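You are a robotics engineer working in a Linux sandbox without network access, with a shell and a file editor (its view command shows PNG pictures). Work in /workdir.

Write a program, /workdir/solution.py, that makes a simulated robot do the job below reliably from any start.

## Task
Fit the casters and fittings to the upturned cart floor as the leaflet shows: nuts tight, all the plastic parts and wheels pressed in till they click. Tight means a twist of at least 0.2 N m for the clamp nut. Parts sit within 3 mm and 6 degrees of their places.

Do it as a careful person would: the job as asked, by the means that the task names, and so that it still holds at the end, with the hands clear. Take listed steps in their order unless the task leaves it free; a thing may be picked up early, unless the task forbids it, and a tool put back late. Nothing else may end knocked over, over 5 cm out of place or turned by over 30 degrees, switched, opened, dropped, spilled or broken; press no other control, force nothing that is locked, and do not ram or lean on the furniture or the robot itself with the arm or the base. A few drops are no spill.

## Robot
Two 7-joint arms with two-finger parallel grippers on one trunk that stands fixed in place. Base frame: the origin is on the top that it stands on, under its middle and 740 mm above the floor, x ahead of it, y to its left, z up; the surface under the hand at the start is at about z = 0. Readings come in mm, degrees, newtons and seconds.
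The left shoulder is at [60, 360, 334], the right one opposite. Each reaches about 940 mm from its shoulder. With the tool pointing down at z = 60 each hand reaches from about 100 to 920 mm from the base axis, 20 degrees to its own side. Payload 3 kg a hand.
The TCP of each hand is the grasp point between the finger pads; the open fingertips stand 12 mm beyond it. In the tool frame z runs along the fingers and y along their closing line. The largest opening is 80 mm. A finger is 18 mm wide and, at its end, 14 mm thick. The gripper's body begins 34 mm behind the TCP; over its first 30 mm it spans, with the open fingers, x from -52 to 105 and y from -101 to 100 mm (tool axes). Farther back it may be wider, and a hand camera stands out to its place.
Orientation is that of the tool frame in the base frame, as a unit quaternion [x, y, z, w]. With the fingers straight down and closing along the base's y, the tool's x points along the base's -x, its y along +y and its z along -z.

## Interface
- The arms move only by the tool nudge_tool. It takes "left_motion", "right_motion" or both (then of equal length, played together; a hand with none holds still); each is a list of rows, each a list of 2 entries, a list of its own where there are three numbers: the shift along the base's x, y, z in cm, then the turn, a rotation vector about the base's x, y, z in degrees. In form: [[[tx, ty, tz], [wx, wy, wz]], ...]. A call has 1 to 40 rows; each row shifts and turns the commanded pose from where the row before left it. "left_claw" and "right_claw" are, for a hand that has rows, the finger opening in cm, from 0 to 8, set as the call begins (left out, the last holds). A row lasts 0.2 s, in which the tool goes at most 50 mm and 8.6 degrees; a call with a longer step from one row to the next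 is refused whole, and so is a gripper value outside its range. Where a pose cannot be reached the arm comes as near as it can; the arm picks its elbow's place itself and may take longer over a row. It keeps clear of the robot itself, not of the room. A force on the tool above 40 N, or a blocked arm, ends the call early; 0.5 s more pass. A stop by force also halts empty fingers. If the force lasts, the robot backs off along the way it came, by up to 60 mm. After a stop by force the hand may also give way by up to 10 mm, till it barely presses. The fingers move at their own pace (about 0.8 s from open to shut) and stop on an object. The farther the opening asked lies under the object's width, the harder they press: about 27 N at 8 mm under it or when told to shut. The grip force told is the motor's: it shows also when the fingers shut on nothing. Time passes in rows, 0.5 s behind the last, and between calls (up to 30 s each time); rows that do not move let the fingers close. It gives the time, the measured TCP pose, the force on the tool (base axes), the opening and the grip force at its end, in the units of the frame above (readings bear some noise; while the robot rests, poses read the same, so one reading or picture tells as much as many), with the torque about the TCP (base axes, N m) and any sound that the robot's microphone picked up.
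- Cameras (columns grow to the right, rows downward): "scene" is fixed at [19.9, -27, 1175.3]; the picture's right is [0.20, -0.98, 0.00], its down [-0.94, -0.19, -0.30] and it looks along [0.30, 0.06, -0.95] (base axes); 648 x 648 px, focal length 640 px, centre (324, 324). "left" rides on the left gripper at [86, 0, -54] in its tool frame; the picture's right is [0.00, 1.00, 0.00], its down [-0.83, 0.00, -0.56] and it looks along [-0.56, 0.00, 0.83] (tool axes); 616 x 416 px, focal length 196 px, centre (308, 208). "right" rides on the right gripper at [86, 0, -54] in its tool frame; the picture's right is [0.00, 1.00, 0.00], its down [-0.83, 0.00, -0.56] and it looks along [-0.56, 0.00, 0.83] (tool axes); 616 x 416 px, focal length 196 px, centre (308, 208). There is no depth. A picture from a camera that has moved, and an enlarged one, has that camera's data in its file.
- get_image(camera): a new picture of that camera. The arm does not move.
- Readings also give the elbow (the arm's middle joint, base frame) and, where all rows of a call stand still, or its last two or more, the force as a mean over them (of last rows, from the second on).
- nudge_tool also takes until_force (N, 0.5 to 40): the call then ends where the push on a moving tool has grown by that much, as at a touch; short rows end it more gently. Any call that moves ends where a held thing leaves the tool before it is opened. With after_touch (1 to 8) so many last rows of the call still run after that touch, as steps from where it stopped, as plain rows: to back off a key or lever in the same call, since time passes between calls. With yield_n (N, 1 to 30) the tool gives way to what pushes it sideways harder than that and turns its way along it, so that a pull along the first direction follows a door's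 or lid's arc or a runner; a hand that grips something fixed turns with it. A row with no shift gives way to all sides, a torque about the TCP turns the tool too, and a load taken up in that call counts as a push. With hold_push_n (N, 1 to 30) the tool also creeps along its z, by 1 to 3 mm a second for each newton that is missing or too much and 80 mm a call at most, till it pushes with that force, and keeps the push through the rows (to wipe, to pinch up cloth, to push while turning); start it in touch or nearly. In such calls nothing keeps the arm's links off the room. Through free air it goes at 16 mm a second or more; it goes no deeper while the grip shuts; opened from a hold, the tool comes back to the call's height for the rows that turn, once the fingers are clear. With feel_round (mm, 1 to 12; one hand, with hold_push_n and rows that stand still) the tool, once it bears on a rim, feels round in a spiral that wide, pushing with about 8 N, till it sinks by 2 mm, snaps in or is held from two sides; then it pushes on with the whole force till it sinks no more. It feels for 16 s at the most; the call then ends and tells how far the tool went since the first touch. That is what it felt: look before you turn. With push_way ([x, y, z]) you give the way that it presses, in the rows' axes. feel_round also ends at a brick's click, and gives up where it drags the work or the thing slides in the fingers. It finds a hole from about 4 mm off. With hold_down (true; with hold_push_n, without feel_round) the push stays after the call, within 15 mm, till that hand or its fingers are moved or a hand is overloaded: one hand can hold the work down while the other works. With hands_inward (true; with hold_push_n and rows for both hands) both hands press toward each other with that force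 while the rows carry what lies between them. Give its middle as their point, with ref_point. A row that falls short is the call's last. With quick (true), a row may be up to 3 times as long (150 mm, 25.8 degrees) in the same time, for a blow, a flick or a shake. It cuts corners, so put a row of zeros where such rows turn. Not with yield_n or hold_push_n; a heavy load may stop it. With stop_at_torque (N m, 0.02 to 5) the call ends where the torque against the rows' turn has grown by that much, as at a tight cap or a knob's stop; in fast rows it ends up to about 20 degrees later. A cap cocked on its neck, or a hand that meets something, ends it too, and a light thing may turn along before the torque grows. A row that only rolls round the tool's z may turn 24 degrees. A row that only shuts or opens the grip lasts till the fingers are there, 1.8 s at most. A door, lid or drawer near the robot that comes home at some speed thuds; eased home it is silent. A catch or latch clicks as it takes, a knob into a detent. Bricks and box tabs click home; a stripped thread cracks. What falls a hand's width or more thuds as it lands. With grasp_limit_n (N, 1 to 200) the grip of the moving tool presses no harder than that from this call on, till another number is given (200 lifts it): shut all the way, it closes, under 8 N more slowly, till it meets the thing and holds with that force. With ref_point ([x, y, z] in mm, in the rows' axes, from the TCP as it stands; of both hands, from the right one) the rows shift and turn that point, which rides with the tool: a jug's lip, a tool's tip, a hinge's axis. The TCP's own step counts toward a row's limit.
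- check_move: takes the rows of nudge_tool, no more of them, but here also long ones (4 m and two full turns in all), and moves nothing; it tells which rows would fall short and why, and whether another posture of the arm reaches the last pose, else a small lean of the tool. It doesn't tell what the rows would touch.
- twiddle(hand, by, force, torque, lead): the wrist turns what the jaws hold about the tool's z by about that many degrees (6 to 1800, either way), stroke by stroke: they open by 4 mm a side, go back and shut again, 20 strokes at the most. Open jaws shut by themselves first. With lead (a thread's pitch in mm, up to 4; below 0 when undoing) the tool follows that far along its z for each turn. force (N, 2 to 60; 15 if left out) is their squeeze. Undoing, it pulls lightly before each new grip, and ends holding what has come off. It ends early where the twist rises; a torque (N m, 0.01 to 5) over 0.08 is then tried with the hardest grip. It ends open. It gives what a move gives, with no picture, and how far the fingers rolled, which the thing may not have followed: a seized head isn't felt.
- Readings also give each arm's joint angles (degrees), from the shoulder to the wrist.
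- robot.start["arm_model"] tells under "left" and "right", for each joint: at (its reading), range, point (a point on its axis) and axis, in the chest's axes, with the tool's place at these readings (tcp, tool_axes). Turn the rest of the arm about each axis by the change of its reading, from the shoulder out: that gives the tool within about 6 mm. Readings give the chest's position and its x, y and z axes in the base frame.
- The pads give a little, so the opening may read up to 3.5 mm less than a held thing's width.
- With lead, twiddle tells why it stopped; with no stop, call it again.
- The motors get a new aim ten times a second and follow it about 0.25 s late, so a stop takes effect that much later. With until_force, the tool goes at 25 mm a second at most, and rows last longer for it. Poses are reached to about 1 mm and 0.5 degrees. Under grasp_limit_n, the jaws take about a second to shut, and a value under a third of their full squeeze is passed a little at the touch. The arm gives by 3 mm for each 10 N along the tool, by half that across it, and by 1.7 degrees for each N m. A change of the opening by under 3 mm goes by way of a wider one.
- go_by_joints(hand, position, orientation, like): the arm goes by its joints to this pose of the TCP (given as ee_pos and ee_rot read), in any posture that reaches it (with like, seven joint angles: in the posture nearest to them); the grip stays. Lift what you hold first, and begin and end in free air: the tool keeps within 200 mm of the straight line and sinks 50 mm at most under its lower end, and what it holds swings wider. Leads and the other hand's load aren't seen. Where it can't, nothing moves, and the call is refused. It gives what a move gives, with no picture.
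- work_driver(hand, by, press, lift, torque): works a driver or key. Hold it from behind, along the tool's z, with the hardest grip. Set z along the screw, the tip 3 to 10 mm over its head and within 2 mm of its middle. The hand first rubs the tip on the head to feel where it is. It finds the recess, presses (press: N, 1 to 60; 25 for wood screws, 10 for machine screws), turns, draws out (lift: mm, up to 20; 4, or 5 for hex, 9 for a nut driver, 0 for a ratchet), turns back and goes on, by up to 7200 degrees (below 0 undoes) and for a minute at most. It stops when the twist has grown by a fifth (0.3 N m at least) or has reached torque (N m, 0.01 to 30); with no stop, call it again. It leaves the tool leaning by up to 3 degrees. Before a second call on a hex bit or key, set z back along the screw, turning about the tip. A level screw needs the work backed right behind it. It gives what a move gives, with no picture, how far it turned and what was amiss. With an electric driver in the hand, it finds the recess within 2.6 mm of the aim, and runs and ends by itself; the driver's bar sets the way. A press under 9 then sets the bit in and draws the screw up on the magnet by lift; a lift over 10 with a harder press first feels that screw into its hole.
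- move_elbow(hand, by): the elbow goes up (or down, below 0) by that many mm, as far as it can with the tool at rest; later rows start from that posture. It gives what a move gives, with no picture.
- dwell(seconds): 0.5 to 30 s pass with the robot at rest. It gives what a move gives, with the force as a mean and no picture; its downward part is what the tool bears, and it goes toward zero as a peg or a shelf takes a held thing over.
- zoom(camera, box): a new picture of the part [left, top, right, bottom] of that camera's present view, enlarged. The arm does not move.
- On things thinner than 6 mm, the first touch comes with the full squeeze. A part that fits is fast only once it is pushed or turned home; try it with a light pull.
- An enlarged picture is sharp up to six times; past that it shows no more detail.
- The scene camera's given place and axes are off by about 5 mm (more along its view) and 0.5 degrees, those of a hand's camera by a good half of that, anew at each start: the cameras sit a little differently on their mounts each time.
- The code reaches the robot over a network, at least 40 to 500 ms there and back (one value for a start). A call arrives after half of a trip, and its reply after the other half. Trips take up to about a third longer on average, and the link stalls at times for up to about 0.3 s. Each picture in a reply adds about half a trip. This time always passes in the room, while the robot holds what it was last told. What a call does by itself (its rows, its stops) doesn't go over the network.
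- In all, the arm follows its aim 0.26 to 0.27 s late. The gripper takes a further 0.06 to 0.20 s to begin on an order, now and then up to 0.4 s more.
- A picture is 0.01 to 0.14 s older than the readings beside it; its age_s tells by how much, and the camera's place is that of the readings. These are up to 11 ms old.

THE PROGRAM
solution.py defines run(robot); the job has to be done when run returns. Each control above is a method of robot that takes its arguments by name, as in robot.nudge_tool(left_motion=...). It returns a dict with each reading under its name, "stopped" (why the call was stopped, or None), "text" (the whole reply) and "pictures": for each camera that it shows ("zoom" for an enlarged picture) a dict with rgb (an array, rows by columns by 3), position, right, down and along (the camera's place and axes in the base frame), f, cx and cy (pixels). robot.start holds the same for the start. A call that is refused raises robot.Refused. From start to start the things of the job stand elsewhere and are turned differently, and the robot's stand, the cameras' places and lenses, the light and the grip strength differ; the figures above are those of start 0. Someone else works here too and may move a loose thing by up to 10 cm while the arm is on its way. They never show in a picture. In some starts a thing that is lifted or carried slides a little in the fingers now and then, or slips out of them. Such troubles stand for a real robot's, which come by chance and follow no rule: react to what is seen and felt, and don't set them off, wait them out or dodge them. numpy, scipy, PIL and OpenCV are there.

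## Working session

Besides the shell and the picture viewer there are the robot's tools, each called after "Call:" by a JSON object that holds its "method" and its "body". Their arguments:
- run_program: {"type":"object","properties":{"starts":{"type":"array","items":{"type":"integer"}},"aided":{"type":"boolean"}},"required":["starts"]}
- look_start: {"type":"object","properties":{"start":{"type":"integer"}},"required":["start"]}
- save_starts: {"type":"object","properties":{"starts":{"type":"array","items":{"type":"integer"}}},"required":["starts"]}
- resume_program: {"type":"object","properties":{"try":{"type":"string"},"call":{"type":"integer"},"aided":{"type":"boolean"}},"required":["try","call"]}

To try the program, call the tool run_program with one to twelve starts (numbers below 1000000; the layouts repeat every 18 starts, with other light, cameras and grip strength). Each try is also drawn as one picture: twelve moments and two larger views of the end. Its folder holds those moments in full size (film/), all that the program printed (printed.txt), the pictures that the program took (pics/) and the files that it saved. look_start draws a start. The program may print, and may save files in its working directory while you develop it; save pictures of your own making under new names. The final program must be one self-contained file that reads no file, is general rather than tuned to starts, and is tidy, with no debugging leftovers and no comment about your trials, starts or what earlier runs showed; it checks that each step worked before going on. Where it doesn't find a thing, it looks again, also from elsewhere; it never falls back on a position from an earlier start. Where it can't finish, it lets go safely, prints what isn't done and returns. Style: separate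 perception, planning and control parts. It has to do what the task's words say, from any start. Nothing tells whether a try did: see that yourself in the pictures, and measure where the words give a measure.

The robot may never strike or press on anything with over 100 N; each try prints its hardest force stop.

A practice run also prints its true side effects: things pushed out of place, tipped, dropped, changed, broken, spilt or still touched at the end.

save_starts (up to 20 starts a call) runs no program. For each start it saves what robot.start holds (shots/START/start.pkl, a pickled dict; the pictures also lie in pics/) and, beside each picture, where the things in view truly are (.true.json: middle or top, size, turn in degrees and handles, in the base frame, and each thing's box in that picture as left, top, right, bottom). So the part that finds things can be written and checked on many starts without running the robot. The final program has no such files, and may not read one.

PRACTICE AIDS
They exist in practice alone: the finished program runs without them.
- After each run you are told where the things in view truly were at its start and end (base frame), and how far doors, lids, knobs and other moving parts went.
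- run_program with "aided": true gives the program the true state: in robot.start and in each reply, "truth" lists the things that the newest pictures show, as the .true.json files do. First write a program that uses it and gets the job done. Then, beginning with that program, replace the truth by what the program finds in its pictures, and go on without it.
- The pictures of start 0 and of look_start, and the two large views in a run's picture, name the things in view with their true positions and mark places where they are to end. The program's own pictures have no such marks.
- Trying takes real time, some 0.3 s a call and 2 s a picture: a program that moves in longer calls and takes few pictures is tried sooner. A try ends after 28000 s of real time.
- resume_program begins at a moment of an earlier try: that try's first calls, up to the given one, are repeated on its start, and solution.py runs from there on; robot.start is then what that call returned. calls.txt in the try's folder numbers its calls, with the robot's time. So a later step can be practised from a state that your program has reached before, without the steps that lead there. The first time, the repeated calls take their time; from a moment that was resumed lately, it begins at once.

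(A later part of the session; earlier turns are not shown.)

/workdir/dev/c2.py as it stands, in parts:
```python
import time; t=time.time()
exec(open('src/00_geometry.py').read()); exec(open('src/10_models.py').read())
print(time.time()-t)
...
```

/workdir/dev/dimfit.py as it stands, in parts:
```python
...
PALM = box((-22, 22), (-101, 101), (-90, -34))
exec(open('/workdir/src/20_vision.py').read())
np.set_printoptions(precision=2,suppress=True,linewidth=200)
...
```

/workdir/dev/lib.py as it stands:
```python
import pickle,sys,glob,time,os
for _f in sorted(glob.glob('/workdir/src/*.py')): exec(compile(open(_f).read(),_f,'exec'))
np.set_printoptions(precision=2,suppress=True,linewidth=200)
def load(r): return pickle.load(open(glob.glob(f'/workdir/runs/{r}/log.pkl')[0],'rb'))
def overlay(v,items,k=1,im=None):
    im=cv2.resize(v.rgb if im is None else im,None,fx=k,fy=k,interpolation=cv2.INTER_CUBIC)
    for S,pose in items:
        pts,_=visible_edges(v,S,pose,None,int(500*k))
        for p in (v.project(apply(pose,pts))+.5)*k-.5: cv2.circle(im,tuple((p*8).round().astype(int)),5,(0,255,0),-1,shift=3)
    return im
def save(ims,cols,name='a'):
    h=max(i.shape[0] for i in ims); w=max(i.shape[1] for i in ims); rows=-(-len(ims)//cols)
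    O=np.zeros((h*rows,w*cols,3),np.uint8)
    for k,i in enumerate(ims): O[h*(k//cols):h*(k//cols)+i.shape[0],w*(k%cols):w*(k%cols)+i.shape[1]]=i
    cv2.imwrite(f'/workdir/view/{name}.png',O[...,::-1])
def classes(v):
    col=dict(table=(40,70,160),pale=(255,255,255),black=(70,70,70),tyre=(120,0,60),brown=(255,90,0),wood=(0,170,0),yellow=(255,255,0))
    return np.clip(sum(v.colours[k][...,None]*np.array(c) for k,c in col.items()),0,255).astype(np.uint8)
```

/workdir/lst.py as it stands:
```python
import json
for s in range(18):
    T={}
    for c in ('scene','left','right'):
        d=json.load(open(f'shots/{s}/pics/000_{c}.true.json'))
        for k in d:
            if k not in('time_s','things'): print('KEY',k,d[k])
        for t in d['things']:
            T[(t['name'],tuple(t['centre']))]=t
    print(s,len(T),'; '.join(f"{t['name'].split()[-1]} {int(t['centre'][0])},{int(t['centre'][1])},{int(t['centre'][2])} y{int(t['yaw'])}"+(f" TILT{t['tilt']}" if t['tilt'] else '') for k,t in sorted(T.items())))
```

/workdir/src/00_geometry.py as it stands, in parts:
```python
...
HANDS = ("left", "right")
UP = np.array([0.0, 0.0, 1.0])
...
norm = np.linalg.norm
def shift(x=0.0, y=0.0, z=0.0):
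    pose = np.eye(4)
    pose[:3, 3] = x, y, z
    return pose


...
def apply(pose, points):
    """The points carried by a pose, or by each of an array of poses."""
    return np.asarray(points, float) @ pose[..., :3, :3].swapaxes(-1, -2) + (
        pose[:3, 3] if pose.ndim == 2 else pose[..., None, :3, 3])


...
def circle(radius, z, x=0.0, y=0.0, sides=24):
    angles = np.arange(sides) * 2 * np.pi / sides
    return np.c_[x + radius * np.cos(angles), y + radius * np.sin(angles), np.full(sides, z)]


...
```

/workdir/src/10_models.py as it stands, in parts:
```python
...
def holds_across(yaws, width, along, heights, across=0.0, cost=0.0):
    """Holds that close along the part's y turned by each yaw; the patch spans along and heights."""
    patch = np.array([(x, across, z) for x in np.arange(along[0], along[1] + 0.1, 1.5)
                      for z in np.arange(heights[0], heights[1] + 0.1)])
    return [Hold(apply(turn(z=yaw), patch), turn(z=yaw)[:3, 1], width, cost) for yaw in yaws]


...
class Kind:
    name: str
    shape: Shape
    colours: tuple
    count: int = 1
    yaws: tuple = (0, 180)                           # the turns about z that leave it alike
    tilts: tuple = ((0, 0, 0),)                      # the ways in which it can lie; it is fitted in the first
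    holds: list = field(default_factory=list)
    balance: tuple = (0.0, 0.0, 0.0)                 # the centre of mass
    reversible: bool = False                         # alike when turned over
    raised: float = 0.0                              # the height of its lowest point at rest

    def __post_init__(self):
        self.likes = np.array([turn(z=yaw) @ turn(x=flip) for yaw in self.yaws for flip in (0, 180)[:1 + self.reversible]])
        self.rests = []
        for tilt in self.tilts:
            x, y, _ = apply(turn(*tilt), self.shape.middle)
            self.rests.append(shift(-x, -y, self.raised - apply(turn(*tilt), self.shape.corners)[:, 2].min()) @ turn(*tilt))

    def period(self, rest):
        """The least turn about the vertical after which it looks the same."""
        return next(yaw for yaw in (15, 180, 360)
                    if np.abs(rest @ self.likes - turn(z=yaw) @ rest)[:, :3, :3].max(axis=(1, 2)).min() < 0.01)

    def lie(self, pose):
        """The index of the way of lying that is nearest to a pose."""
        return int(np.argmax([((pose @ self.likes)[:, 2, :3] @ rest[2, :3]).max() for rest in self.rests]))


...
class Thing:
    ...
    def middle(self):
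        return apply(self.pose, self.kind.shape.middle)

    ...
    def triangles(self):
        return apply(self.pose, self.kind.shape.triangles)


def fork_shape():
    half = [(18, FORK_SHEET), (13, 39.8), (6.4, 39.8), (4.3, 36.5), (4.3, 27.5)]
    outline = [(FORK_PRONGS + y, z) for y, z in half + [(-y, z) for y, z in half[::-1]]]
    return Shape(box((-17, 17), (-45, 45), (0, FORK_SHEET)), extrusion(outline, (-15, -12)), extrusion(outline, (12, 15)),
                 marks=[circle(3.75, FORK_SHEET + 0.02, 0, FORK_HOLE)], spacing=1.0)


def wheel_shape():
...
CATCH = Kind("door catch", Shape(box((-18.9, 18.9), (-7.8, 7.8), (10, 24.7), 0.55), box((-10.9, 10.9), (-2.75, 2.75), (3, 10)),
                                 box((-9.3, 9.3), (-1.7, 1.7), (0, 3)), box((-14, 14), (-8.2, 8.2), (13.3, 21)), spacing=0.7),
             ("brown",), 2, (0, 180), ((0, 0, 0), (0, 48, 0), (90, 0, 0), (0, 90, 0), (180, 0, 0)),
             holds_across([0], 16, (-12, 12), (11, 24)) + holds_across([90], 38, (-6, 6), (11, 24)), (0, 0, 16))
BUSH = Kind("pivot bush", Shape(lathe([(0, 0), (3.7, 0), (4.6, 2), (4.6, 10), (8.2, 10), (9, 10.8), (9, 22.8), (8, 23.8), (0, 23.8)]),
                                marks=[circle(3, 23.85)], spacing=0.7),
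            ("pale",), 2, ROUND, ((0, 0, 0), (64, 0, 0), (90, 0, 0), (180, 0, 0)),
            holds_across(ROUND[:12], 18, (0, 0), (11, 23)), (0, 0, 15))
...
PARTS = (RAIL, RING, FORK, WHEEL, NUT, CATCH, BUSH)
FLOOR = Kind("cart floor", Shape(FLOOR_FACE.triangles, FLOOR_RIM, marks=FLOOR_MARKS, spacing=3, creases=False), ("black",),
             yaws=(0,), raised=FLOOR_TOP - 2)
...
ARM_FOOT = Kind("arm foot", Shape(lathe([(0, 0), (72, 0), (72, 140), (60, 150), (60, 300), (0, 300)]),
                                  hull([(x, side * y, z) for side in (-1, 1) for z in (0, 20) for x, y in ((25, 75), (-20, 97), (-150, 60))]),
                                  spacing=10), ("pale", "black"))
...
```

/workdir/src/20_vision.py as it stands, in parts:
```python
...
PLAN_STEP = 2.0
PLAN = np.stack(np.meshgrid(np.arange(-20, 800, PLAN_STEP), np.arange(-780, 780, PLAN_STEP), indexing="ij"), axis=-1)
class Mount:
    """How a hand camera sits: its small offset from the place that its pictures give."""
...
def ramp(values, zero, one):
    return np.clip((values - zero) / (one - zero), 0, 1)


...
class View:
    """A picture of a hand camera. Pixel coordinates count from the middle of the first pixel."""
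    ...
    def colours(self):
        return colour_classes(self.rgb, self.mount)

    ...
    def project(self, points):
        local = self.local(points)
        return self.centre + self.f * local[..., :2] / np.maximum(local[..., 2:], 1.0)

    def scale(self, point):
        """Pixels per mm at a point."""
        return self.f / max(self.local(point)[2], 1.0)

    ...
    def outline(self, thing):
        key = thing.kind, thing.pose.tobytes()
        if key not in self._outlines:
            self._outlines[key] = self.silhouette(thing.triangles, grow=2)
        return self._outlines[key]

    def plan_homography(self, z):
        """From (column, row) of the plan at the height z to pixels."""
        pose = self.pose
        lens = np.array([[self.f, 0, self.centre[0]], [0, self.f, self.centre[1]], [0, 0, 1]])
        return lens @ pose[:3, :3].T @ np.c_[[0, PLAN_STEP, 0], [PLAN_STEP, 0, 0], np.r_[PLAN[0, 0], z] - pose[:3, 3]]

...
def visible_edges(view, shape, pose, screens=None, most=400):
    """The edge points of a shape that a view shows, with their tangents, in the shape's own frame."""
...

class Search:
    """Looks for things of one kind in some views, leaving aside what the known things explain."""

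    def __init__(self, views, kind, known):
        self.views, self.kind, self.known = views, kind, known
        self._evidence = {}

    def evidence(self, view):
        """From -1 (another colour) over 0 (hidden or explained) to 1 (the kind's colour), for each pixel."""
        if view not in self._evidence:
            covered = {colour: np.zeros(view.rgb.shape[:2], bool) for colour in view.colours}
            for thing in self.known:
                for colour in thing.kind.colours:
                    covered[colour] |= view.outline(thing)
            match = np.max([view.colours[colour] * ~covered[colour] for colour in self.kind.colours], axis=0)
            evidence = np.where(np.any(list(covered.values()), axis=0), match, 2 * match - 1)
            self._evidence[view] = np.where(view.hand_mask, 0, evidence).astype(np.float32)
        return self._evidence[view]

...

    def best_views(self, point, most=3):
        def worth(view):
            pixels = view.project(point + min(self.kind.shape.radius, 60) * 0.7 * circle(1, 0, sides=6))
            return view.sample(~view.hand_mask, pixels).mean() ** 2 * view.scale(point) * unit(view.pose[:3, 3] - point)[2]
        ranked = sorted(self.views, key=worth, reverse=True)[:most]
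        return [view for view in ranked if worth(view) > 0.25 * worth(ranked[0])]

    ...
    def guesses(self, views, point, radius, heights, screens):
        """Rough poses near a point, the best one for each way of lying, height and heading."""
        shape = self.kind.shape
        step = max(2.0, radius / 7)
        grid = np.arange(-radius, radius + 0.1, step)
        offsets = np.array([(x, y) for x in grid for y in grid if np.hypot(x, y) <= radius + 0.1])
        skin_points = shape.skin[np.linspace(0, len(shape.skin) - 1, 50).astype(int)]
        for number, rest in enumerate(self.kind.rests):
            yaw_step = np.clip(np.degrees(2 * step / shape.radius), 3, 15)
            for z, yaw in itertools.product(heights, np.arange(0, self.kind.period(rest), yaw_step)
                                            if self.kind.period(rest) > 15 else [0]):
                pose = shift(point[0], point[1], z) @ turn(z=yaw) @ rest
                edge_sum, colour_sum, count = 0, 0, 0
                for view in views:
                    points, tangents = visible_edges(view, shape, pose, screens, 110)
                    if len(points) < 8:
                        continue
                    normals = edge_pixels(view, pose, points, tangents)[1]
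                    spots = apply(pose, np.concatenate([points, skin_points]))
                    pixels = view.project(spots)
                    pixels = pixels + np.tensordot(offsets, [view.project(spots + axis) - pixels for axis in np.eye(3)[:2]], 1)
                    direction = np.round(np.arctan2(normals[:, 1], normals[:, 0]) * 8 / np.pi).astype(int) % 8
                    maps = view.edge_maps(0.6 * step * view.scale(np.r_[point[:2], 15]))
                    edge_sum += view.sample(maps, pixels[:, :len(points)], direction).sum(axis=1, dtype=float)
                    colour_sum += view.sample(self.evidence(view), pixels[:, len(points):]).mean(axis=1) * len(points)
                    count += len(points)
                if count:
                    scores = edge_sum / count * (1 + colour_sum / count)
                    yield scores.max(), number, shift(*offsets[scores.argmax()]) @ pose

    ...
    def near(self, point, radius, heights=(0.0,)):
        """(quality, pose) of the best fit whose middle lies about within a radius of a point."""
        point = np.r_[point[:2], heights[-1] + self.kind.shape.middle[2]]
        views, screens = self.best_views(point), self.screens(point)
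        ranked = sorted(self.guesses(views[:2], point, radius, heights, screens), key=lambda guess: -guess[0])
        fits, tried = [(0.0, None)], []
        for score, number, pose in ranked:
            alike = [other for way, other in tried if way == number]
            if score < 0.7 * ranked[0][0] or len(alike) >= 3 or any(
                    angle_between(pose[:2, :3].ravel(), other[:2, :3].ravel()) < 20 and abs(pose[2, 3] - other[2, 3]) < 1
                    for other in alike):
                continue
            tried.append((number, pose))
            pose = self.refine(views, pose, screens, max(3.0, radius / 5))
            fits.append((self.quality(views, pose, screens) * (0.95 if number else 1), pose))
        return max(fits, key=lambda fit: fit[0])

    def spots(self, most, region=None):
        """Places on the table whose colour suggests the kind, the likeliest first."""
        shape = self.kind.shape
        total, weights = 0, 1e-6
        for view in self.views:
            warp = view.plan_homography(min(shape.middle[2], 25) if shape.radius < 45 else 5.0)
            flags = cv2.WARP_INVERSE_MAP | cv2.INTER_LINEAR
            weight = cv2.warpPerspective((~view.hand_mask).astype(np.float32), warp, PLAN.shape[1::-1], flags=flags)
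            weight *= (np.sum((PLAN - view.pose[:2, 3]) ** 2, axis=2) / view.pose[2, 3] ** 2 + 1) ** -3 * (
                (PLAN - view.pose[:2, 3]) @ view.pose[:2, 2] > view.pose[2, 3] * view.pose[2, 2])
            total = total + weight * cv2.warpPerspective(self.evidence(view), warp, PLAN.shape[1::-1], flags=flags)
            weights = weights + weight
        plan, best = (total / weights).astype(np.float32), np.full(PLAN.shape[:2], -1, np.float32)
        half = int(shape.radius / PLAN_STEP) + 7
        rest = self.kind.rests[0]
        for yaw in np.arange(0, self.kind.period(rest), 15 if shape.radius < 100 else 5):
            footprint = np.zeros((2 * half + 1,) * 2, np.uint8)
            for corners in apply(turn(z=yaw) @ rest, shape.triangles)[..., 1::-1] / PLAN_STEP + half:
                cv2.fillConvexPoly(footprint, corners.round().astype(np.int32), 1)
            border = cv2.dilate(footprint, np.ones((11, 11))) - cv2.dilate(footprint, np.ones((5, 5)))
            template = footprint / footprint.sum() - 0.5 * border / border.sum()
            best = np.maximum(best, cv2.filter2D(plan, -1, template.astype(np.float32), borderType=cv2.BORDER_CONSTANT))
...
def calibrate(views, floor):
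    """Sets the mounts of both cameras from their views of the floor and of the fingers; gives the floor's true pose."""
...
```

View /workdir/view/a.png

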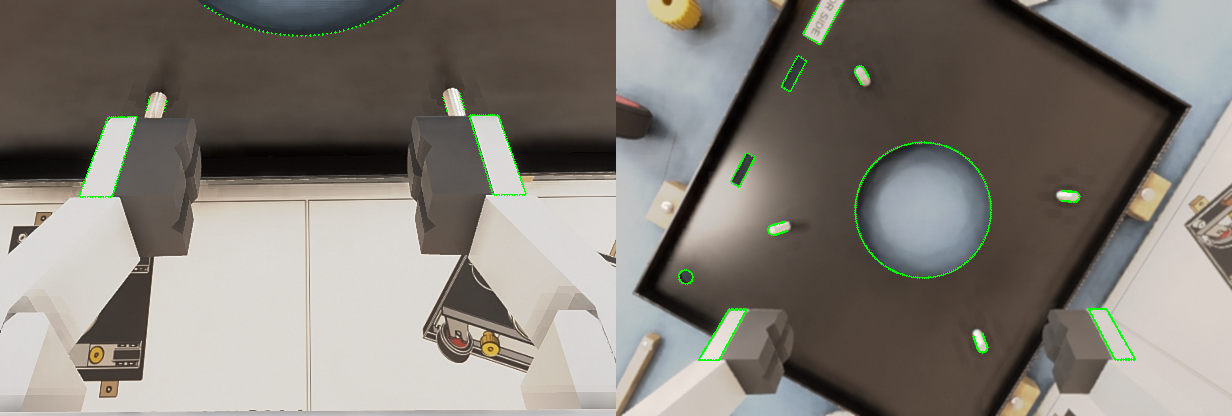

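```bash
cd /workdir && python - <<'E'
s=open('src/20_vision.py').read()
old=s[s.index("        total, weights = 0, 1e-6\n"):s.index("        half = int(shape.radius / PLAN_STEP) + 7")]
s=s.replace(old,"""        plan = plan_of(self.views, self.evidence, min(shape.middle[2], 25) if shape.radius < 45 else 5.0)
        best = np.full(PLAN.shape[:2], -1, np.float32)
""")
s=s.replace('''class Search:
''','''def plan_of(views, image_of, z):
    """The images of the views laid on the plan at the height z; the view from most nearly above counts most."""
    total, weights = 0, 1e-6
    for view in views:
        warp, eye = view.plan_homography(z), view.pose
        seen, image = (cv2.warpPerspective(image.astype(np.float32), warp, PLAN.shape[1::-1], flags=cv2.WARP_INVERSE_MAP | 1)
                       for image in (~view.hand_mask, image_of(view)))
        ahead = (PLAN - eye[:2, 3]) @ eye[:2, 2] > eye[2, 3] * eye[2, 2]
        weight = seen * ahead * (np.sum((PLAN - eye[:2, 3]) ** 2, axis=2) / eye[2, 3] ** 2 + 1) ** -3
        total, weights = total + weight * image, weights + weight
    return (total / weights).astype(np.float32)


def table_region(views):
    """The cells of the plan that belong to this table; the things on the tables beside it are other people's."""
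    blue = ndimage.binary_opening(plan_of(views, lambda view: view.colours["table"], 0) > 0.6, np.ones((7, 7)))
    labels, _ = ndimage.label(blue)
    sizes = np.bincount(labels.ravel())
    rows, columns = np.nonzero(blue & (sizes > 0.1 * sizes[1:].max(initial=0))[labels])
    region = np.zeros(PLAN.shape[:2], np.uint8)
    if len(rows):
        cv2.fillConvexPoly(region, cv2.convexHull(np.c_[columns, rows].astype(np.int32)), 1)
    return region > 0


class Search:
''')
s+='''

def supports(known, point):
    """The heights at which something may stand near a point."""
    heights = [0.0]
    for thing in known:
        local = apply(inv(thing.pose), np.r_[point[:2], 0])[:2]
        corners = thing.kind.shape.corners
        if thing.kind in (BLOCK, FLOOR) and np.all((local > corners[:, :2].min(axis=0)) & (local < corners[:, :2].max(axis=0))):
            heights = [8.0, 16.0] if thing.kind is BLOCK else [0.0, FLOOR_TOP]
    return heights


def collide(thing, other):
    """Whether two things would take up the same room."""
    if norm(thing.middle - other.middle) > thing.kind.shape.radius + other.kind.shape.radius:
        return False
    small, large = sorted((thing, other), key=lambda each: each.kind.shape.radius)
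    points = apply(inv(large.pose) @ small.pose, small.kind.shape.skin)
    planes = ConvexHull(large.kind.shape.corners).equations
    return np.mean(np.all(points @ planes[:, :3].T + planes[:, 3] < 0.5, axis=1)) > 0.3


def find_station(views, region):
    """The floor and the other large things on the table."""
    known = [Thing(ARM_FOOT, shift(60, y)) for y in (360, -360)] + [Thing(POST_FOOT, shift())]
    for kind, radius in ((FLOOR, 20), (LEAFLET, 42), (BLOCK, 20), (STRIPS, 20), (CARTON, 42)):
        search = Search(views, kind, known)
        fits = [search.near(spot, radius) for spot in search.spots(2, ndimage.binary_dilation(region, iterations=30))]
        quality, pose = max(fits, key=lambda fit: fit[0], default=(0, None))
        if quality > 0.35:
            known += [Thing(kind, pose)] + [Thing(BATTENS, pose)] * (kind is FLOOR)
    return known


def find_parts(views, known, kind, count, region):
    """Up to count more things of a kind, each with the quality of its fit."""
    search = Search(views, kind, known)
    fits = [search.near(spot, 20 if kind.shape.radius > 45 else 12, supports(known, spot)) for spot in search.spots(count + 3, region)]
    found = []
    for quality, pose in sorted(fits, key=lambda fit: -fit[0]):
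        if quality > 0.05 and len(found) < count + 1:
            thing = Thing(kind, pose)
            if not any(collide(thing, other) for other in known + [other for _, other in found] if other.kind in PARTS):
                found.append((quality, thing))
    return found
'''
open('src/20_vision.py','w').write(s)
E
cat > dev/c6.py <<'E'
exec(open('dev/lib.py').read())
cv2.setNumThreads(1)
NM={'axle rail':RAIL,'caster fork':FORK,'canister ring':RING,'door catch':CATCH,'pivot bush':BUSH,'clamp nut':NUT,'small wheel':WHEEL}
import json
def truth(s,L):
    T={}
    for c in ('scene','left','right'):
        for t in json.load(open(f'shots/{s}/pics/000_{c}.true.json'))['things']: T[(t['name'],tuple(t['centre']))]=t
    for t in L[-1]: T[(t['name'],tuple(t['centre']))]=t
    return list(T.values())
if __name__=='__main__':
  for s in map(int,sys.argv[1:]):
    L=load(f'00[89]_start{s}'); M={h:Mount() for h in HANDS}; V=[View(p,M[p['cam']],80) for p in L[:-1]]; TR=truth(s,L)
    t=time.time(); region=table_region(V); known=find_station(V,region); out=[]
    fl=[k for k in known if k.kind is FLOOR][0]; F=calibrate(V,fl.pose)
    for k in known:
        if k.kind in(FLOOR,BATTENS): k.pose=F
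    for kind in PARTS:
        f=find_parts(V,known,kind,kind.count,region); known+=[th for _,th in f[:kind.count]]
        o=[]
        for i,(q,th) in enumerate(f):
            d=min([norm(th.middle[:2]-x['centre'][:2]) for x in TR if NM.get(x['name']) is kind],default=999)
            o.append(('/' if i==kind.count else '')+f"{q*100:.0f}"+('' if i>=kind.count and d>8 else (f"L{kind.lie(th.pose)}" if kind.lie(th.pose) else '')+('' if d<4 else f"?{d:.0f}@{th.middle[0]:.0f},{th.middle[1]:.0f}")))
        out.append(kind.name.split()[-1]+' '+' '.join(o))
    print(s,len(known)-19,' | '.join(out),f'{time.time()-t:.0f}s',flush=True)
    pickle.dump([(k.kind.name,k.pose) for k in known],open(f'dev/stock{s}.pkl','wb'))
    save([overlay(V[i],[(t.kind.shape,t.pose) for t in known if t.kind in PARTS],1.3) for i in (0,1,4,5)],2,f's{s}')
E
export OMP_NUM_THREADS=1 OPENBLAS_NUM_THREADS=1; (python dev/c6.py 0 1 2 3 4 5 6 7 8 & python dev/c6.py 9 10 11 12 13 14 15 16 17 ; wait) 2>&1 | sort -n
```

```text
0 9 rail 79 78 | ring 80 /37 | fork 69 67 64 64 /63 | wheel 74?78@111,7 70 69 63 /13 | nut 78 74 73 72 | catch 45 36 /25 | bush 69 64 /32 43s
1 9 rail 74 74 | ring 72 /25 | fork 71 65 65?403@661,630 51 /50 | wheel 61 56?172@192,4 45?5@133,-160 44?112@168,-268 /14 | nut 55?5@479,-430 54?5@284,-98 48 48?5@205,-197 | catch 34 34?7@658,-179 /24 | bush 48 43?7@499,-359 /39 36s
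2 9 rail 73 69 | ring 79 /21 | fork 63 62?389@660,610 59 59 /58 | wheel 69 67?191@237,-315 66?219@353,-206 63?213@216,50 /9 | nut 73 72 60 58 | catch 52 45 /32 | bush 83 77 /35 43s
3 9 rail 75 66 | ring 78 /19 | fork 61 61 59 57 /56 | wheel 69 65?461@200,-352 64?504@410,-367 61?617@629,-372 | nut 65 63 63 59 | catch 47 34 /33 | bush 58L2 33L1?58@519,-312 /30 36s
4 9 rail 77 76 | ring 76 /15 | fork 65 63 61 56 | wheel 69?222@500,-623 63 60 58?304@635,-419 | nut 74 57 54 51 | catch 39 36 /24 | bush 83 72 /36 35s
5 9 rail 78 73 | ring 79 /19 | fork 64 64L2?222@665,571 62 61 /60 | wheel 73 67 67?268@333,-229 61?513@621,-307 /13 | nut 74 66 66 66 | catch 50 48 /29 | bush 82 77 /30 41s
6 9 rail 71 64 | ring 80 /23 | fork 60 57 55 54 /40 | wheel 69 68 64 14?389@734,-273 | nut 76 76 68 59 | catch 59 53 /28 | bush 83 80 /39 42s
7 9 rail 76 74 | ring 80 /17 | fork 72?385@660,608 65 64 62 /62 | wheel 68?383@183,31 66 66?123@302,-401 61?137@445,-418 | nut 73 69 62 59 | catch 46 44 /22 | bush 86 35L2?192@518,-313 /34 43s
8 9 rail 79 71 | ring 77 /11 | fork 59 59 57 55 | wheel 67 67?128@165,-212 63 61?297@329,-324 /14 | nut 71 68 66 56 | catch 45 30?9@272,-296 /23 | bush 78 69 /38 38s
9 9 rail 76 73 | ring 79 /11 | fork 75 74?483@661,608 62 61 /57 | wheel 74?262@193,-20 67?474@495,-383 64?310@280,-183 63 | nut 80 73 65 64 | catch 51 35 /30 | bush 78 65L3 /23 39s
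10 9 rail 73 70 | ring 79 /20 | fork 70?356@660,613 63 60 56 /54 | wheel 64 64?254@349,-398 61 58?116@280,-249 /24 | nut 70 65 63 54 | catch 42 33 /24 | bush 65 64 /37 39s
11 9 rail 73 72 | ring 77 /17 | fork 66 63 61 60 /27 | wheel 67?586@388,-644 66?80@169,-156 63 62?342@228,-428 | nut 68 65 53 36 | catch 44 44 /24 | bush 66 62 /42 43s
12 9 rail 76 71 | ring 78 /17 | fork 68 63 62 57 /32 | wheel 74?426@539,-622 70 67?207@214,-80 50?216@97,-211 /16 | nut 70 70 64 64 | catch 53 52 /21 | bush 78 70 /57 42s
13 9 rail 73 72 | ring 78 /25 | fork 69?298@660,612 68 59 58 /57 | wheel 70 68?90@219,18 67?207@177,-251 64 | nut 69 65 63 55 | catch 50 45 /28 | bush 78 66L3 /34 33s
14 9 rail 77 73 | ring 79 /25 | fork 75?409@660,613 71 63 59 | wheel 70 69?270@633,-255 67 61?212@349,-375 /17 | nut 70 65 61 42 | catch 43 42L4?14@298,-215 /31 | bush 82 79 /34 38s
15 9 rail 73 63 | ring 75 /14 | fork 65 62 62 62 | wheel 73?448@171,-243 68 66?269@417,-639 65?234@377,-543 /23 | nut 85 75 71 60 | catch 50 40L4?11@266,-481 /28 | bush 84 71 /33 44s
16 9 rail 75 69 | ring 78 /15 | fork 63 62 62 62 | wheel 65?359@141,-192 65 64?244@200,-294 63?401@218,-93 /5 | nut 68 67 67 59 | catch 43 43 /23 | bush 84 82 /37 38s
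17 9 rail 76 74 | ring 78 /16 | fork 62 59 58 57 | wheel 75?244@172,-458 70 65?97@278,-560 62 /9 | nut 77 68 66 66 | catch 50 45L2 /26 | bush 86 72L2 /42 40s
```

```bash
cd /workdir && cat > dev/c7.py <<'E'
exec(open('dev/lib.py').read())
KINDS={k.name:k for k in PARTS+(FLOOR,BATTENS,LEAFLET,CARTON,BLOCK,STRIPS,ARM_FOOT,POST_FOOT)}
def crop(s,pt,n=1,r=45,k=300):
    L=load(f'00[89]_start{s}'); M={h:Mount() for h in HANDS}; V=[View(p,M[p['cam']],80) for p in L[:-1]]
    st=[Thing(KINDS[a],b) for a,b in pickle.load(open(f'dev/stock{s}.pkl','rb'))]
    out=[]
    for v in Search(V,NUT,[]).best_views(np.array(pt,float),n):
        c=v.project(np.array(pt,float)); h=r*v.scale(np.array(pt,float)); z=k/(2*h)
        A=np.array([[z,0,k/2-z*c[0]],[0,z,k/2-z*c[1]]]); im=cv2.warpAffine(v.rgb,A,(k,k),flags=cv2.INTER_CUBIC)
        for t in st:
            if t.kind in PARTS:
                for p in v.project(apply(t.pose,visible_edges(v,t.kind.shape,t.pose,None,60)[0])): cv2.circle(im,tuple((A@np.r_[p,1]).astype(int)),1,(0,255,0),-1)
        cv2.putText(im,str(s),(3,14),0,.5,(255,0,0),1); out.append(im)
    return out
if __name__=='__main__':
    save(crop(2,[660,610,20],2,110)+crop(3,[470,-290,20],1,80)+crop(7,[470,-290,20],1,80)+crop(8,[272,-296,10])+crop(14,[298,-215,10])+crop(15,[266,-481,10])+crop(1,[499,-359,10]),4)
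E
python dev/c7.py; python lst.py | sed -n '4p;7p;8p'
```

```text
3 16 rail 272,623,7 y-168; rail 400,418,7 y-91; ring 433,-113,14 y-68; fork 182,366,20 y168; fork 231,241,20 y-65; fork 256,367,20 y-20; fork 521,453,20 y57; nut 72,-63,11 y-176; nut 197,-150,11 y-11; nut 219,22,11 y180; nut 313,-355,11 y109; catch 571,-198,13 y2; catch 656,-196,13 y-114; bush 189,-209,9 y58 TILT90; bush 510,-254,20 y78; wheel 241,107,25 y-39
6 16 rail 375,374,7 y-79; rail 536,428,7 y-66; ring 454,-186,14 y-90; fork 189,460,20 y145; fork 265,266,20 y-118; fork 387,564,20 y-103; nut 118,6,11 y112; nut 249,-118,11 y-171; nut 359,-257,11 y107; nut 539,-221,11 y-76; catch 374,-119,13 y-74; catch 584,-360,13 y-140; bush 365,-468,12 y-80; wheel 246,-49,25 y36; wheel 342,-195,25 y127; wheel 357,-368,25 y64
7 16 rail 373,426,7 y-88; rail 493,380,7 y-83; ring 446,-140,14 y-100; fork 210,188,20 y-163; fork 256,446,20 y-92; fork 259,345,20 y-156; fork 275,584,20 y108; nut 173,-253,11 y105; nut 178,-185,11 y-4; nut 345,-111,11 y-20; nut 442,-346,11 y-74; catch 584,-179,13 y-118; catch 594,-375,13 y115; bush 312,-237,12 y-99; bush 544,-123,12 y163; wheel 374,-301,25 y-141
```

View /workdir/view/a.png

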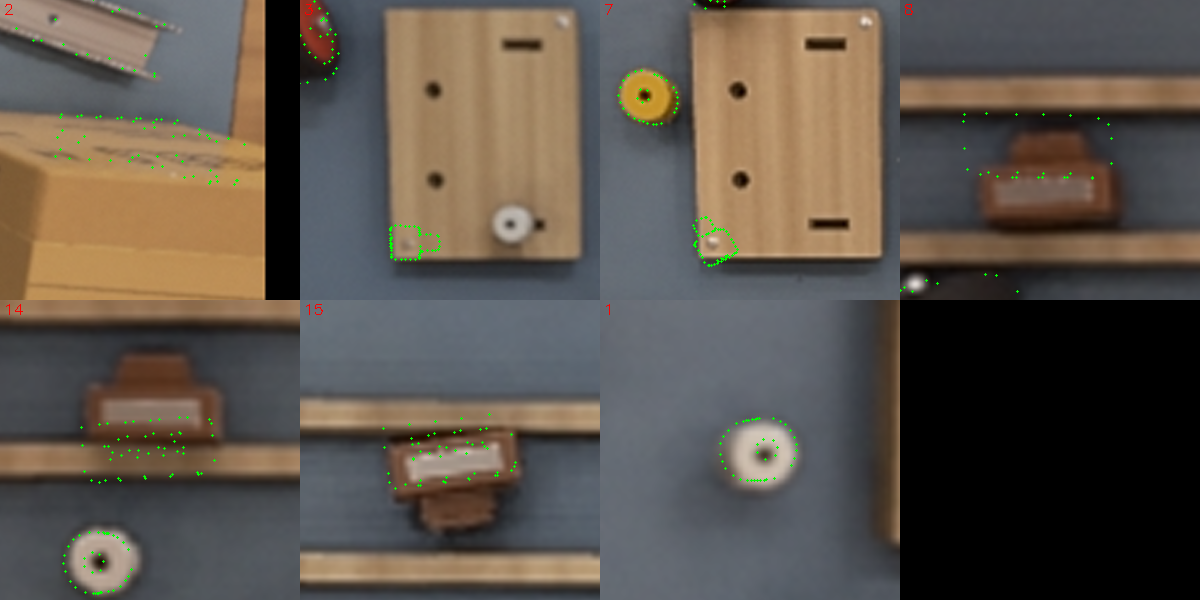

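```bash
cd /workdir && python - <<'E'
s=open('src/20_vision.py').read()
old=s[s.index("def collide(thing, other):"):s.index("def find_station")]
s=s.replace(old,'')
s=s.replace("""            evidence = np.where(np.any(list(covered.values()), axis=0), match, 2 * match - 1)
""","""            trim = np.max([match] + [view.colours[colour] for colour in self.kind.trim], axis=0)
            evidence = np.where(np.any(list(covered.values()), axis=0), match, match + trim - 1)
""")
s=s.replace("""            fits.append((self.quality(views, pose, screens) * (0.95 if number else 1), pose))
""","""            if self.has_room(pose):
                fits.append((self.quality(views, pose, screens) * (0.95 if number else 1), pose))
""")
s=s.replace("""                    scores = edge_sum / count * (1 + colour_sum / count)
""","""                    scores = edge_sum / count * (1 + colour_sum / count)
""")
s=s.replace('''    def best_views(self''','''    def has_room(self, pose):
        thing = Thing(self.kind, pose)
        return not any(thing.overlaps(other) for other in self.known if other.kind not in (FLOOR, ARM_FOOT))

    def best_views(self''')
s=s.replace("if not any(collide(thing, other) for other in known + [other for _, other in found] if other.kind in PARTS):",
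"if not any(thing.overlaps(other) or norm(thing.middle - other.middle) < 12 for _, other in found):")
open('src/20_vision.py','w').write(s)
s=open('src/10_models.py').read()
s=s.replace("""        return apply(self.pose, self.kind.shape.triangles)
""","""        return apply(self.pose, self.kind.shape.triangles)

    def overlaps(self, other):
        \"\"\"Whether a good share of the smaller of two things lies inside the larger.\"\"\"
        small, large = sorted((self, other), key=lambda thing: thing.kind.shape.radius)
        if norm(small.middle - large.middle) > small.kind.shape.radius + large.kind.shape.radius:
            return False
        points = small.kind.shape.skin
        return buried(apply(small.pose, points[::1 + len(points) // 150]) + 1.5 * UP, large.triangles).mean() > 0.22
""")
s=s.replace("""    raised: float = 0.0 ""","""    trim: tuple = ()                                 # colours that small pieces of it may have
    raised: float = 0.0 """)
s=s.replace("""holds_across([90], 38, (-6, 6), (11, 24)), (0, 0, 16))""","""holds_across([90], 38, (-6, 6), (11, 24)), (0, 0, 16),
             trim=("pale",))""")
open('src/10_models.py','w').write(s)
s=open('src/00_geometry.py').read()
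s+='''

def buried(points, triangles):
    """Which of the points lie inside the solid: above them, more faces look up than down."""
    corners = triangles[None] - points[:, None, None]
    ahead = np.roll(corners, -1, axis=2)
    areas = corners[..., 0] * ahead[..., 1] - corners[..., 1] * ahead[..., 0]
    facing = np.all(areas > 0, axis=2) * 1 - np.all(areas < 0, axis=2)
    return np.sum(facing * (facing * np.sum(areas * np.roll(corners[..., 2], 1, axis=2), axis=2) > 0), axis=1) > 0
'''
open('src/00_geometry.py','w').write(s)
E
cat > dev/c8.py <<'E'
exec(open('dev/c7.py').read().split("if __name__")[0])
ims=[]
for s,kind,pt in ((3,BUSH,(510,-254)),(7,BUSH,(544,-123)),(8,CATCH,(268,-296)),(14,CATCH,(305,-215)),(15,CATCH,(262,-481))):
    L=load(f'00[89]_start{s}'); M={h:Mount() for h in HANDS}; V=[View(p,M[p['cam']],80) for p in L[:-1]]
    st=[Thing(KINDS[a],b) for a,b in pickle.load(open(f'dev/stock{s}.pkl','rb')) if KINDS[a] not in (kind,BUSH)]
    calibrate(V,[t for t in st if t.kind is FLOOR][0].pose)
    S=Search(V,kind,st); print(s,np.array(S.spots(6)).tolist()); q,p=S.near(np.array(pt,float),12,supports(st,pt)); print(q,p is not None and (kind.lie(p),apply(p,kind.shape.middle)))
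    v=S.best_views(np.r_[pt,10.])[0]; c=v.project(np.r_[pt,10.]).astype(int); sl=np.s_[max(c[1]-30,0):c[1]+30,max(c[0]-30,0):c[0]+30]
    ims+=[cv2.resize(x[sl],(200,200),interpolation=0) for x in (v.rgb,np.repeat(((S.evidence(v)+1)*127).astype(np.uint8)[...,None],3,2))]
save(ims,6)
E
python dev/c8.py
```

```text
3 [[192.0, -212.0], [284.0, -760.0], [364.0, -760.0], [82.0, 690.0], [342.0, -732.0], [334.0, -748.0]]
0.5783571726574248 (0, array([ 510.13, -255.74,   19.9 ]))
7 [[546.0, -122.0], [82.0, 694.0], [364.0, -756.0], [334.0, -744.0], [786.0, -742.0], [286.0, -750.0]]
0.8540742240864008 (0, array([ 544.23, -123.27,   11.9 ]))
8 [[230.0, -520.0], [112.0, 600.0], [144.0, 600.0], [206.0, 600.0], [284.0, -294.0], [102.0, 756.0]]
0.4975242164263524 (2, array([ 280.37, -295.75,    8.2 ]))
14 [[374.0, -88.0], [122.0, 704.0], [160.0, 694.0], [152.0, 760.0], [290.0, -218.0], [120.0, 760.0]]
0.48598236996985844 (2, array([ 293.5 , -215.09,    8.2 ]))
15 [[434.0, -268.0], [270.0, -474.0], [132.0, 504.0], [748.0, 232.0], [376.0, 760.0], [672.0, 242.0]]
0.4627380168858108 (4, array([ 266.11, -480.54,   12.35]))
```

View /workdir/view/a.png

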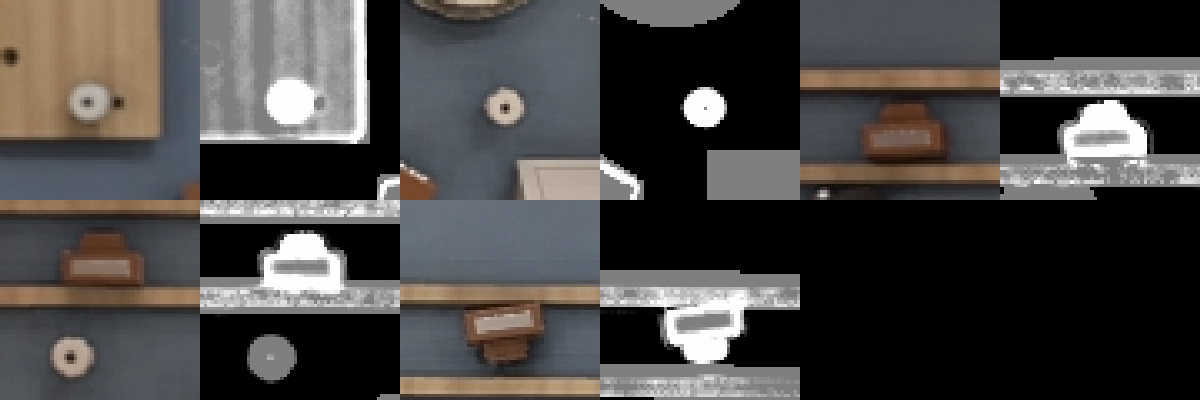

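```bash
cd /workdir && python - <<'E'
s=open('src/20_vision.py').read()
old=s[s.index("            covered = {colour: np.zeros"):s.index("            self._evidence[view] = np.where(view.hand_mask")]
s=s.replace(old,'''            match = np.max([view.colours[colour] for colour in self.kind.colours], axis=0)
            evidence = match + np.max([match] + [view.colours[colour] for colour in self.kind.trim], axis=0) - 1
            for thing in self.known:
                area = view.outline(thing)
                theirs = np.max([view.colours[colour][area] for colour in thing.kind.colours + thing.kind.trim], axis=0)
                evidence[area] = match[area] = match[area] * ramp(theirs, 0.4, 0.1)
''')
s=s.replace("search.spots(count + 3, region)","search.spots(count + 5, region)")
open('src/20_vision.py','w').write(s)
E
python lst.py | grep -o "catch[^;]*TILT[0-9]*"; export OMP_NUM_THREADS=1 OPENBLAS_NUM_THREADS=1; sed -i "s/('' if d<4 else/('' if d<4 or (d>30 and kind is WHEEL and q>.5) else/" dev/c6.py; (python dev/c6.py 0 1 2 3 4 5 6 7 8 & python dev/c6.py 9 10 11 12 13 14 15 16 17 ; wait) 2>&1 | sort -n
```

```text
catch 281,-296,8 y-87 TILT90
catch 284,-216,8 y-90 TILT90
catch 277,-480,8 y-82 TILT90
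catch 463,-400,8 y157 TILT90
0 9 rail 79 78 | ring 80 /12 | fork 69 67 64 64 | wheel 74 70 69 64 /13 | nut 78 74 73 72 | catch 56 48 /29 | bush 69 64 /23 49s
1 9 rail 74 74 | ring 72 /10 | fork 71 65 51 50 | wheel 61 56 45?5@133,-160 44?112@168,-268 /10 | nut 55?5@479,-430 54?5@284,-98 48 48?5@205,-197 | catch 42?5@572,-343 40?7@658,-179 /33 | bush 48 43?7@499,-359 /22 47s
2 9 rail 73 69 | ring 79 /13 | fork 63 59 59 59 | wheel 71 69 67 63 /11 | nut 73 72 60 58 | catch 63 59 /17 | bush 83 77 /19 48s
3 9 rail 75 66 | ring 78 /11 | fork 61 61 59 57 | wheel 69 65 64 61 /13 | nut 65 63 62 59 | catch 58 40 /37 | bush 58L2 21L1?914@78,698 /16 38s
4 9 rail 77 76 | ring 76 /14 | fork 65 63 61 56 | wheel 69 64 61 58 /10 | nut 74 57 54 51 | catch 55 47 | bush 83 72 /16 40s
5 9 rail 78 73 | ring 79 /11 | fork 64 62 61 60 | wheel 73 67 67 61 /8 | nut 74 66 66 66 | catch 63 61 /34 | bush 82 78 /20 46s
6 9 rail 71 64 | ring 80 /8 | fork 60 57 55 54 | wheel 69 68 65 14?389@734,-273 /7 | nut 76 76 68 59 | catch 64 64 /32 | bush 83 80 /28 38s
7 9 rail 76 74 | ring 80 /9 | fork 65 64 62 62 | wheel 68 67 66 61 /9 | nut 73 69 62 59 | catch 61 55 | bush 86 60 /21 43s
8 9 rail 79 71 | ring 77 /12 | fork 59 59 57 55 | wheel 67 67 63 62 /16 | nut 71 68 66 56 | catch 52L2 52 /20 | bush 78 69 /16 41s
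9 9 rail 76 73 | ring 79 /8 | fork 75 62 61 57 | wheel 74 68 67 63 /7 | nut 79 73 65 64 | catch 63 47 /30 | bush 78 66L3 /23 49s
10 9 rail 73 70 | ring 79 /10 | fork 63 60 56 54 | wheel 64 64 63 61 /14 | nut 70 65 63 54 | catch 54 49 | bush 72 64L3 /15 46s
11 9 rail 73 72 | ring 77 /13 | fork 66 63 61 60 | wheel 67 66 63 63 /8 | nut 68 65 53 36 | catch 55 50 /14 | bush 66 62 /14 45s
12 9 rail 76 71 | ring 78 /11 | fork 68 63 62 57 | wheel 74 71 67 50 /9 | nut 70 70 64 64 | catch 65 62 /21 | bush 78 70 /16 38s
13 9 rail 73 72 | ring 78 /9 | fork 68 59 58 57 | wheel 70 68 67 64 | nut 69 65 63 55 | catch 60 59 /29 | bush 78 66L3 /20 36s
14 9 rail 77 73 | ring 79 /10 | fork 71 63 62 59 | wheel 70 69 67 61 /18 | nut 70 65 61 42 | catch 54L2 53 /33 | bush 82 79 /25 46s
15 9 rail 73 63 | ring 75 /9 | fork 65 62 62 62 | wheel 73 68 66 66 /21 | nut 85 75 71 60 | catch 57 49L2 /19 | bush 84 71 /14 43s
16 9 rail 75 69 | ring 78 /10 | fork 63 62 62 62 | wheel 65 65 64 63 | nut 68 67 67 59 | catch 56 54 | bush 84 82 /16 36s
17 9 rail 76 74 | ring 78 /13 | fork 62 59 58 57 | wheel 75 70 65 60 /16 | nut 77 68 66 66 | catch 59 55L2 /10 | bush 86 72L2 /16 44s
```

```bash
cd /workdir && cat > dev/c8.py <<'E'
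exec(open('dev/c7.py').read().split("if __name__")[0])
def setup(s,skip):
    L=load(f'00[89]_start{s}'); M={h:Mount() for h in HANDS}; V=[View(p,M[p['cam']],80) for p in L[:-1]]
    st=[Thing(KINDS[a],b) for a,b in pickle.load(open(f'dev/stock{s}.pkl','rb')) if KINDS[a] not in skip]
    F=calibrate(V,[t for t in st if t.kind is FLOOR][0].pose); print(s,F[:2,3],M['left'].error,M['right'].error); return V,st
V,st=setup(3,[BUSH]); S=Search(V,BUSH,st); reg=table_region(V); print(np.array(S.spots(7,reg)).tolist())
a=((plan_of(V,S.evidence,12)+1)*127).astype(np.uint8)[::-1,::-1]; a[~reg[::-1,::-1]]//=2
V,st=setup(6,[WHEEL,NUT,CATCH,BUSH]); reg=table_region(V)
b=np.stack([plan_of(V,lambda v:v.rgb[...,c],12) for c in range(3)],-1).astype(np.uint8)[::-1,::-1]; b[~reg[::-1,::-1]]//=2
V,st=setup(1,[])
save([np.repeat(a[...,None],3,2),b],1)
E
python dev/c8.py
```

```text
3 [427.03  92.12] [-1.51  0.03 -1.87 -0.34  0.21 -0.07] [ 1.66  2.61 -1.    0.32 -0.25 -0.19]
[[192.0, -212.0], [82.0, 688.0], [782.0, -390.0], [782.0, -372.0], [782.0, -346.0], [40.0, 688.0], [782.0, -328.0]]
6 [426.98  46.25] [-3.63  0.07 -1.18  0.02  0.1  -0.27] [ 0.38  1.22 -4.86 -0.03  0.11 -0.15]
1 [426.66  95.95] [ 2.69 -1.58 -0.62 -0.03 -0.09 -0.06] [-1.67  0.86  1.   -0.03 -0.34  0.14]
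```

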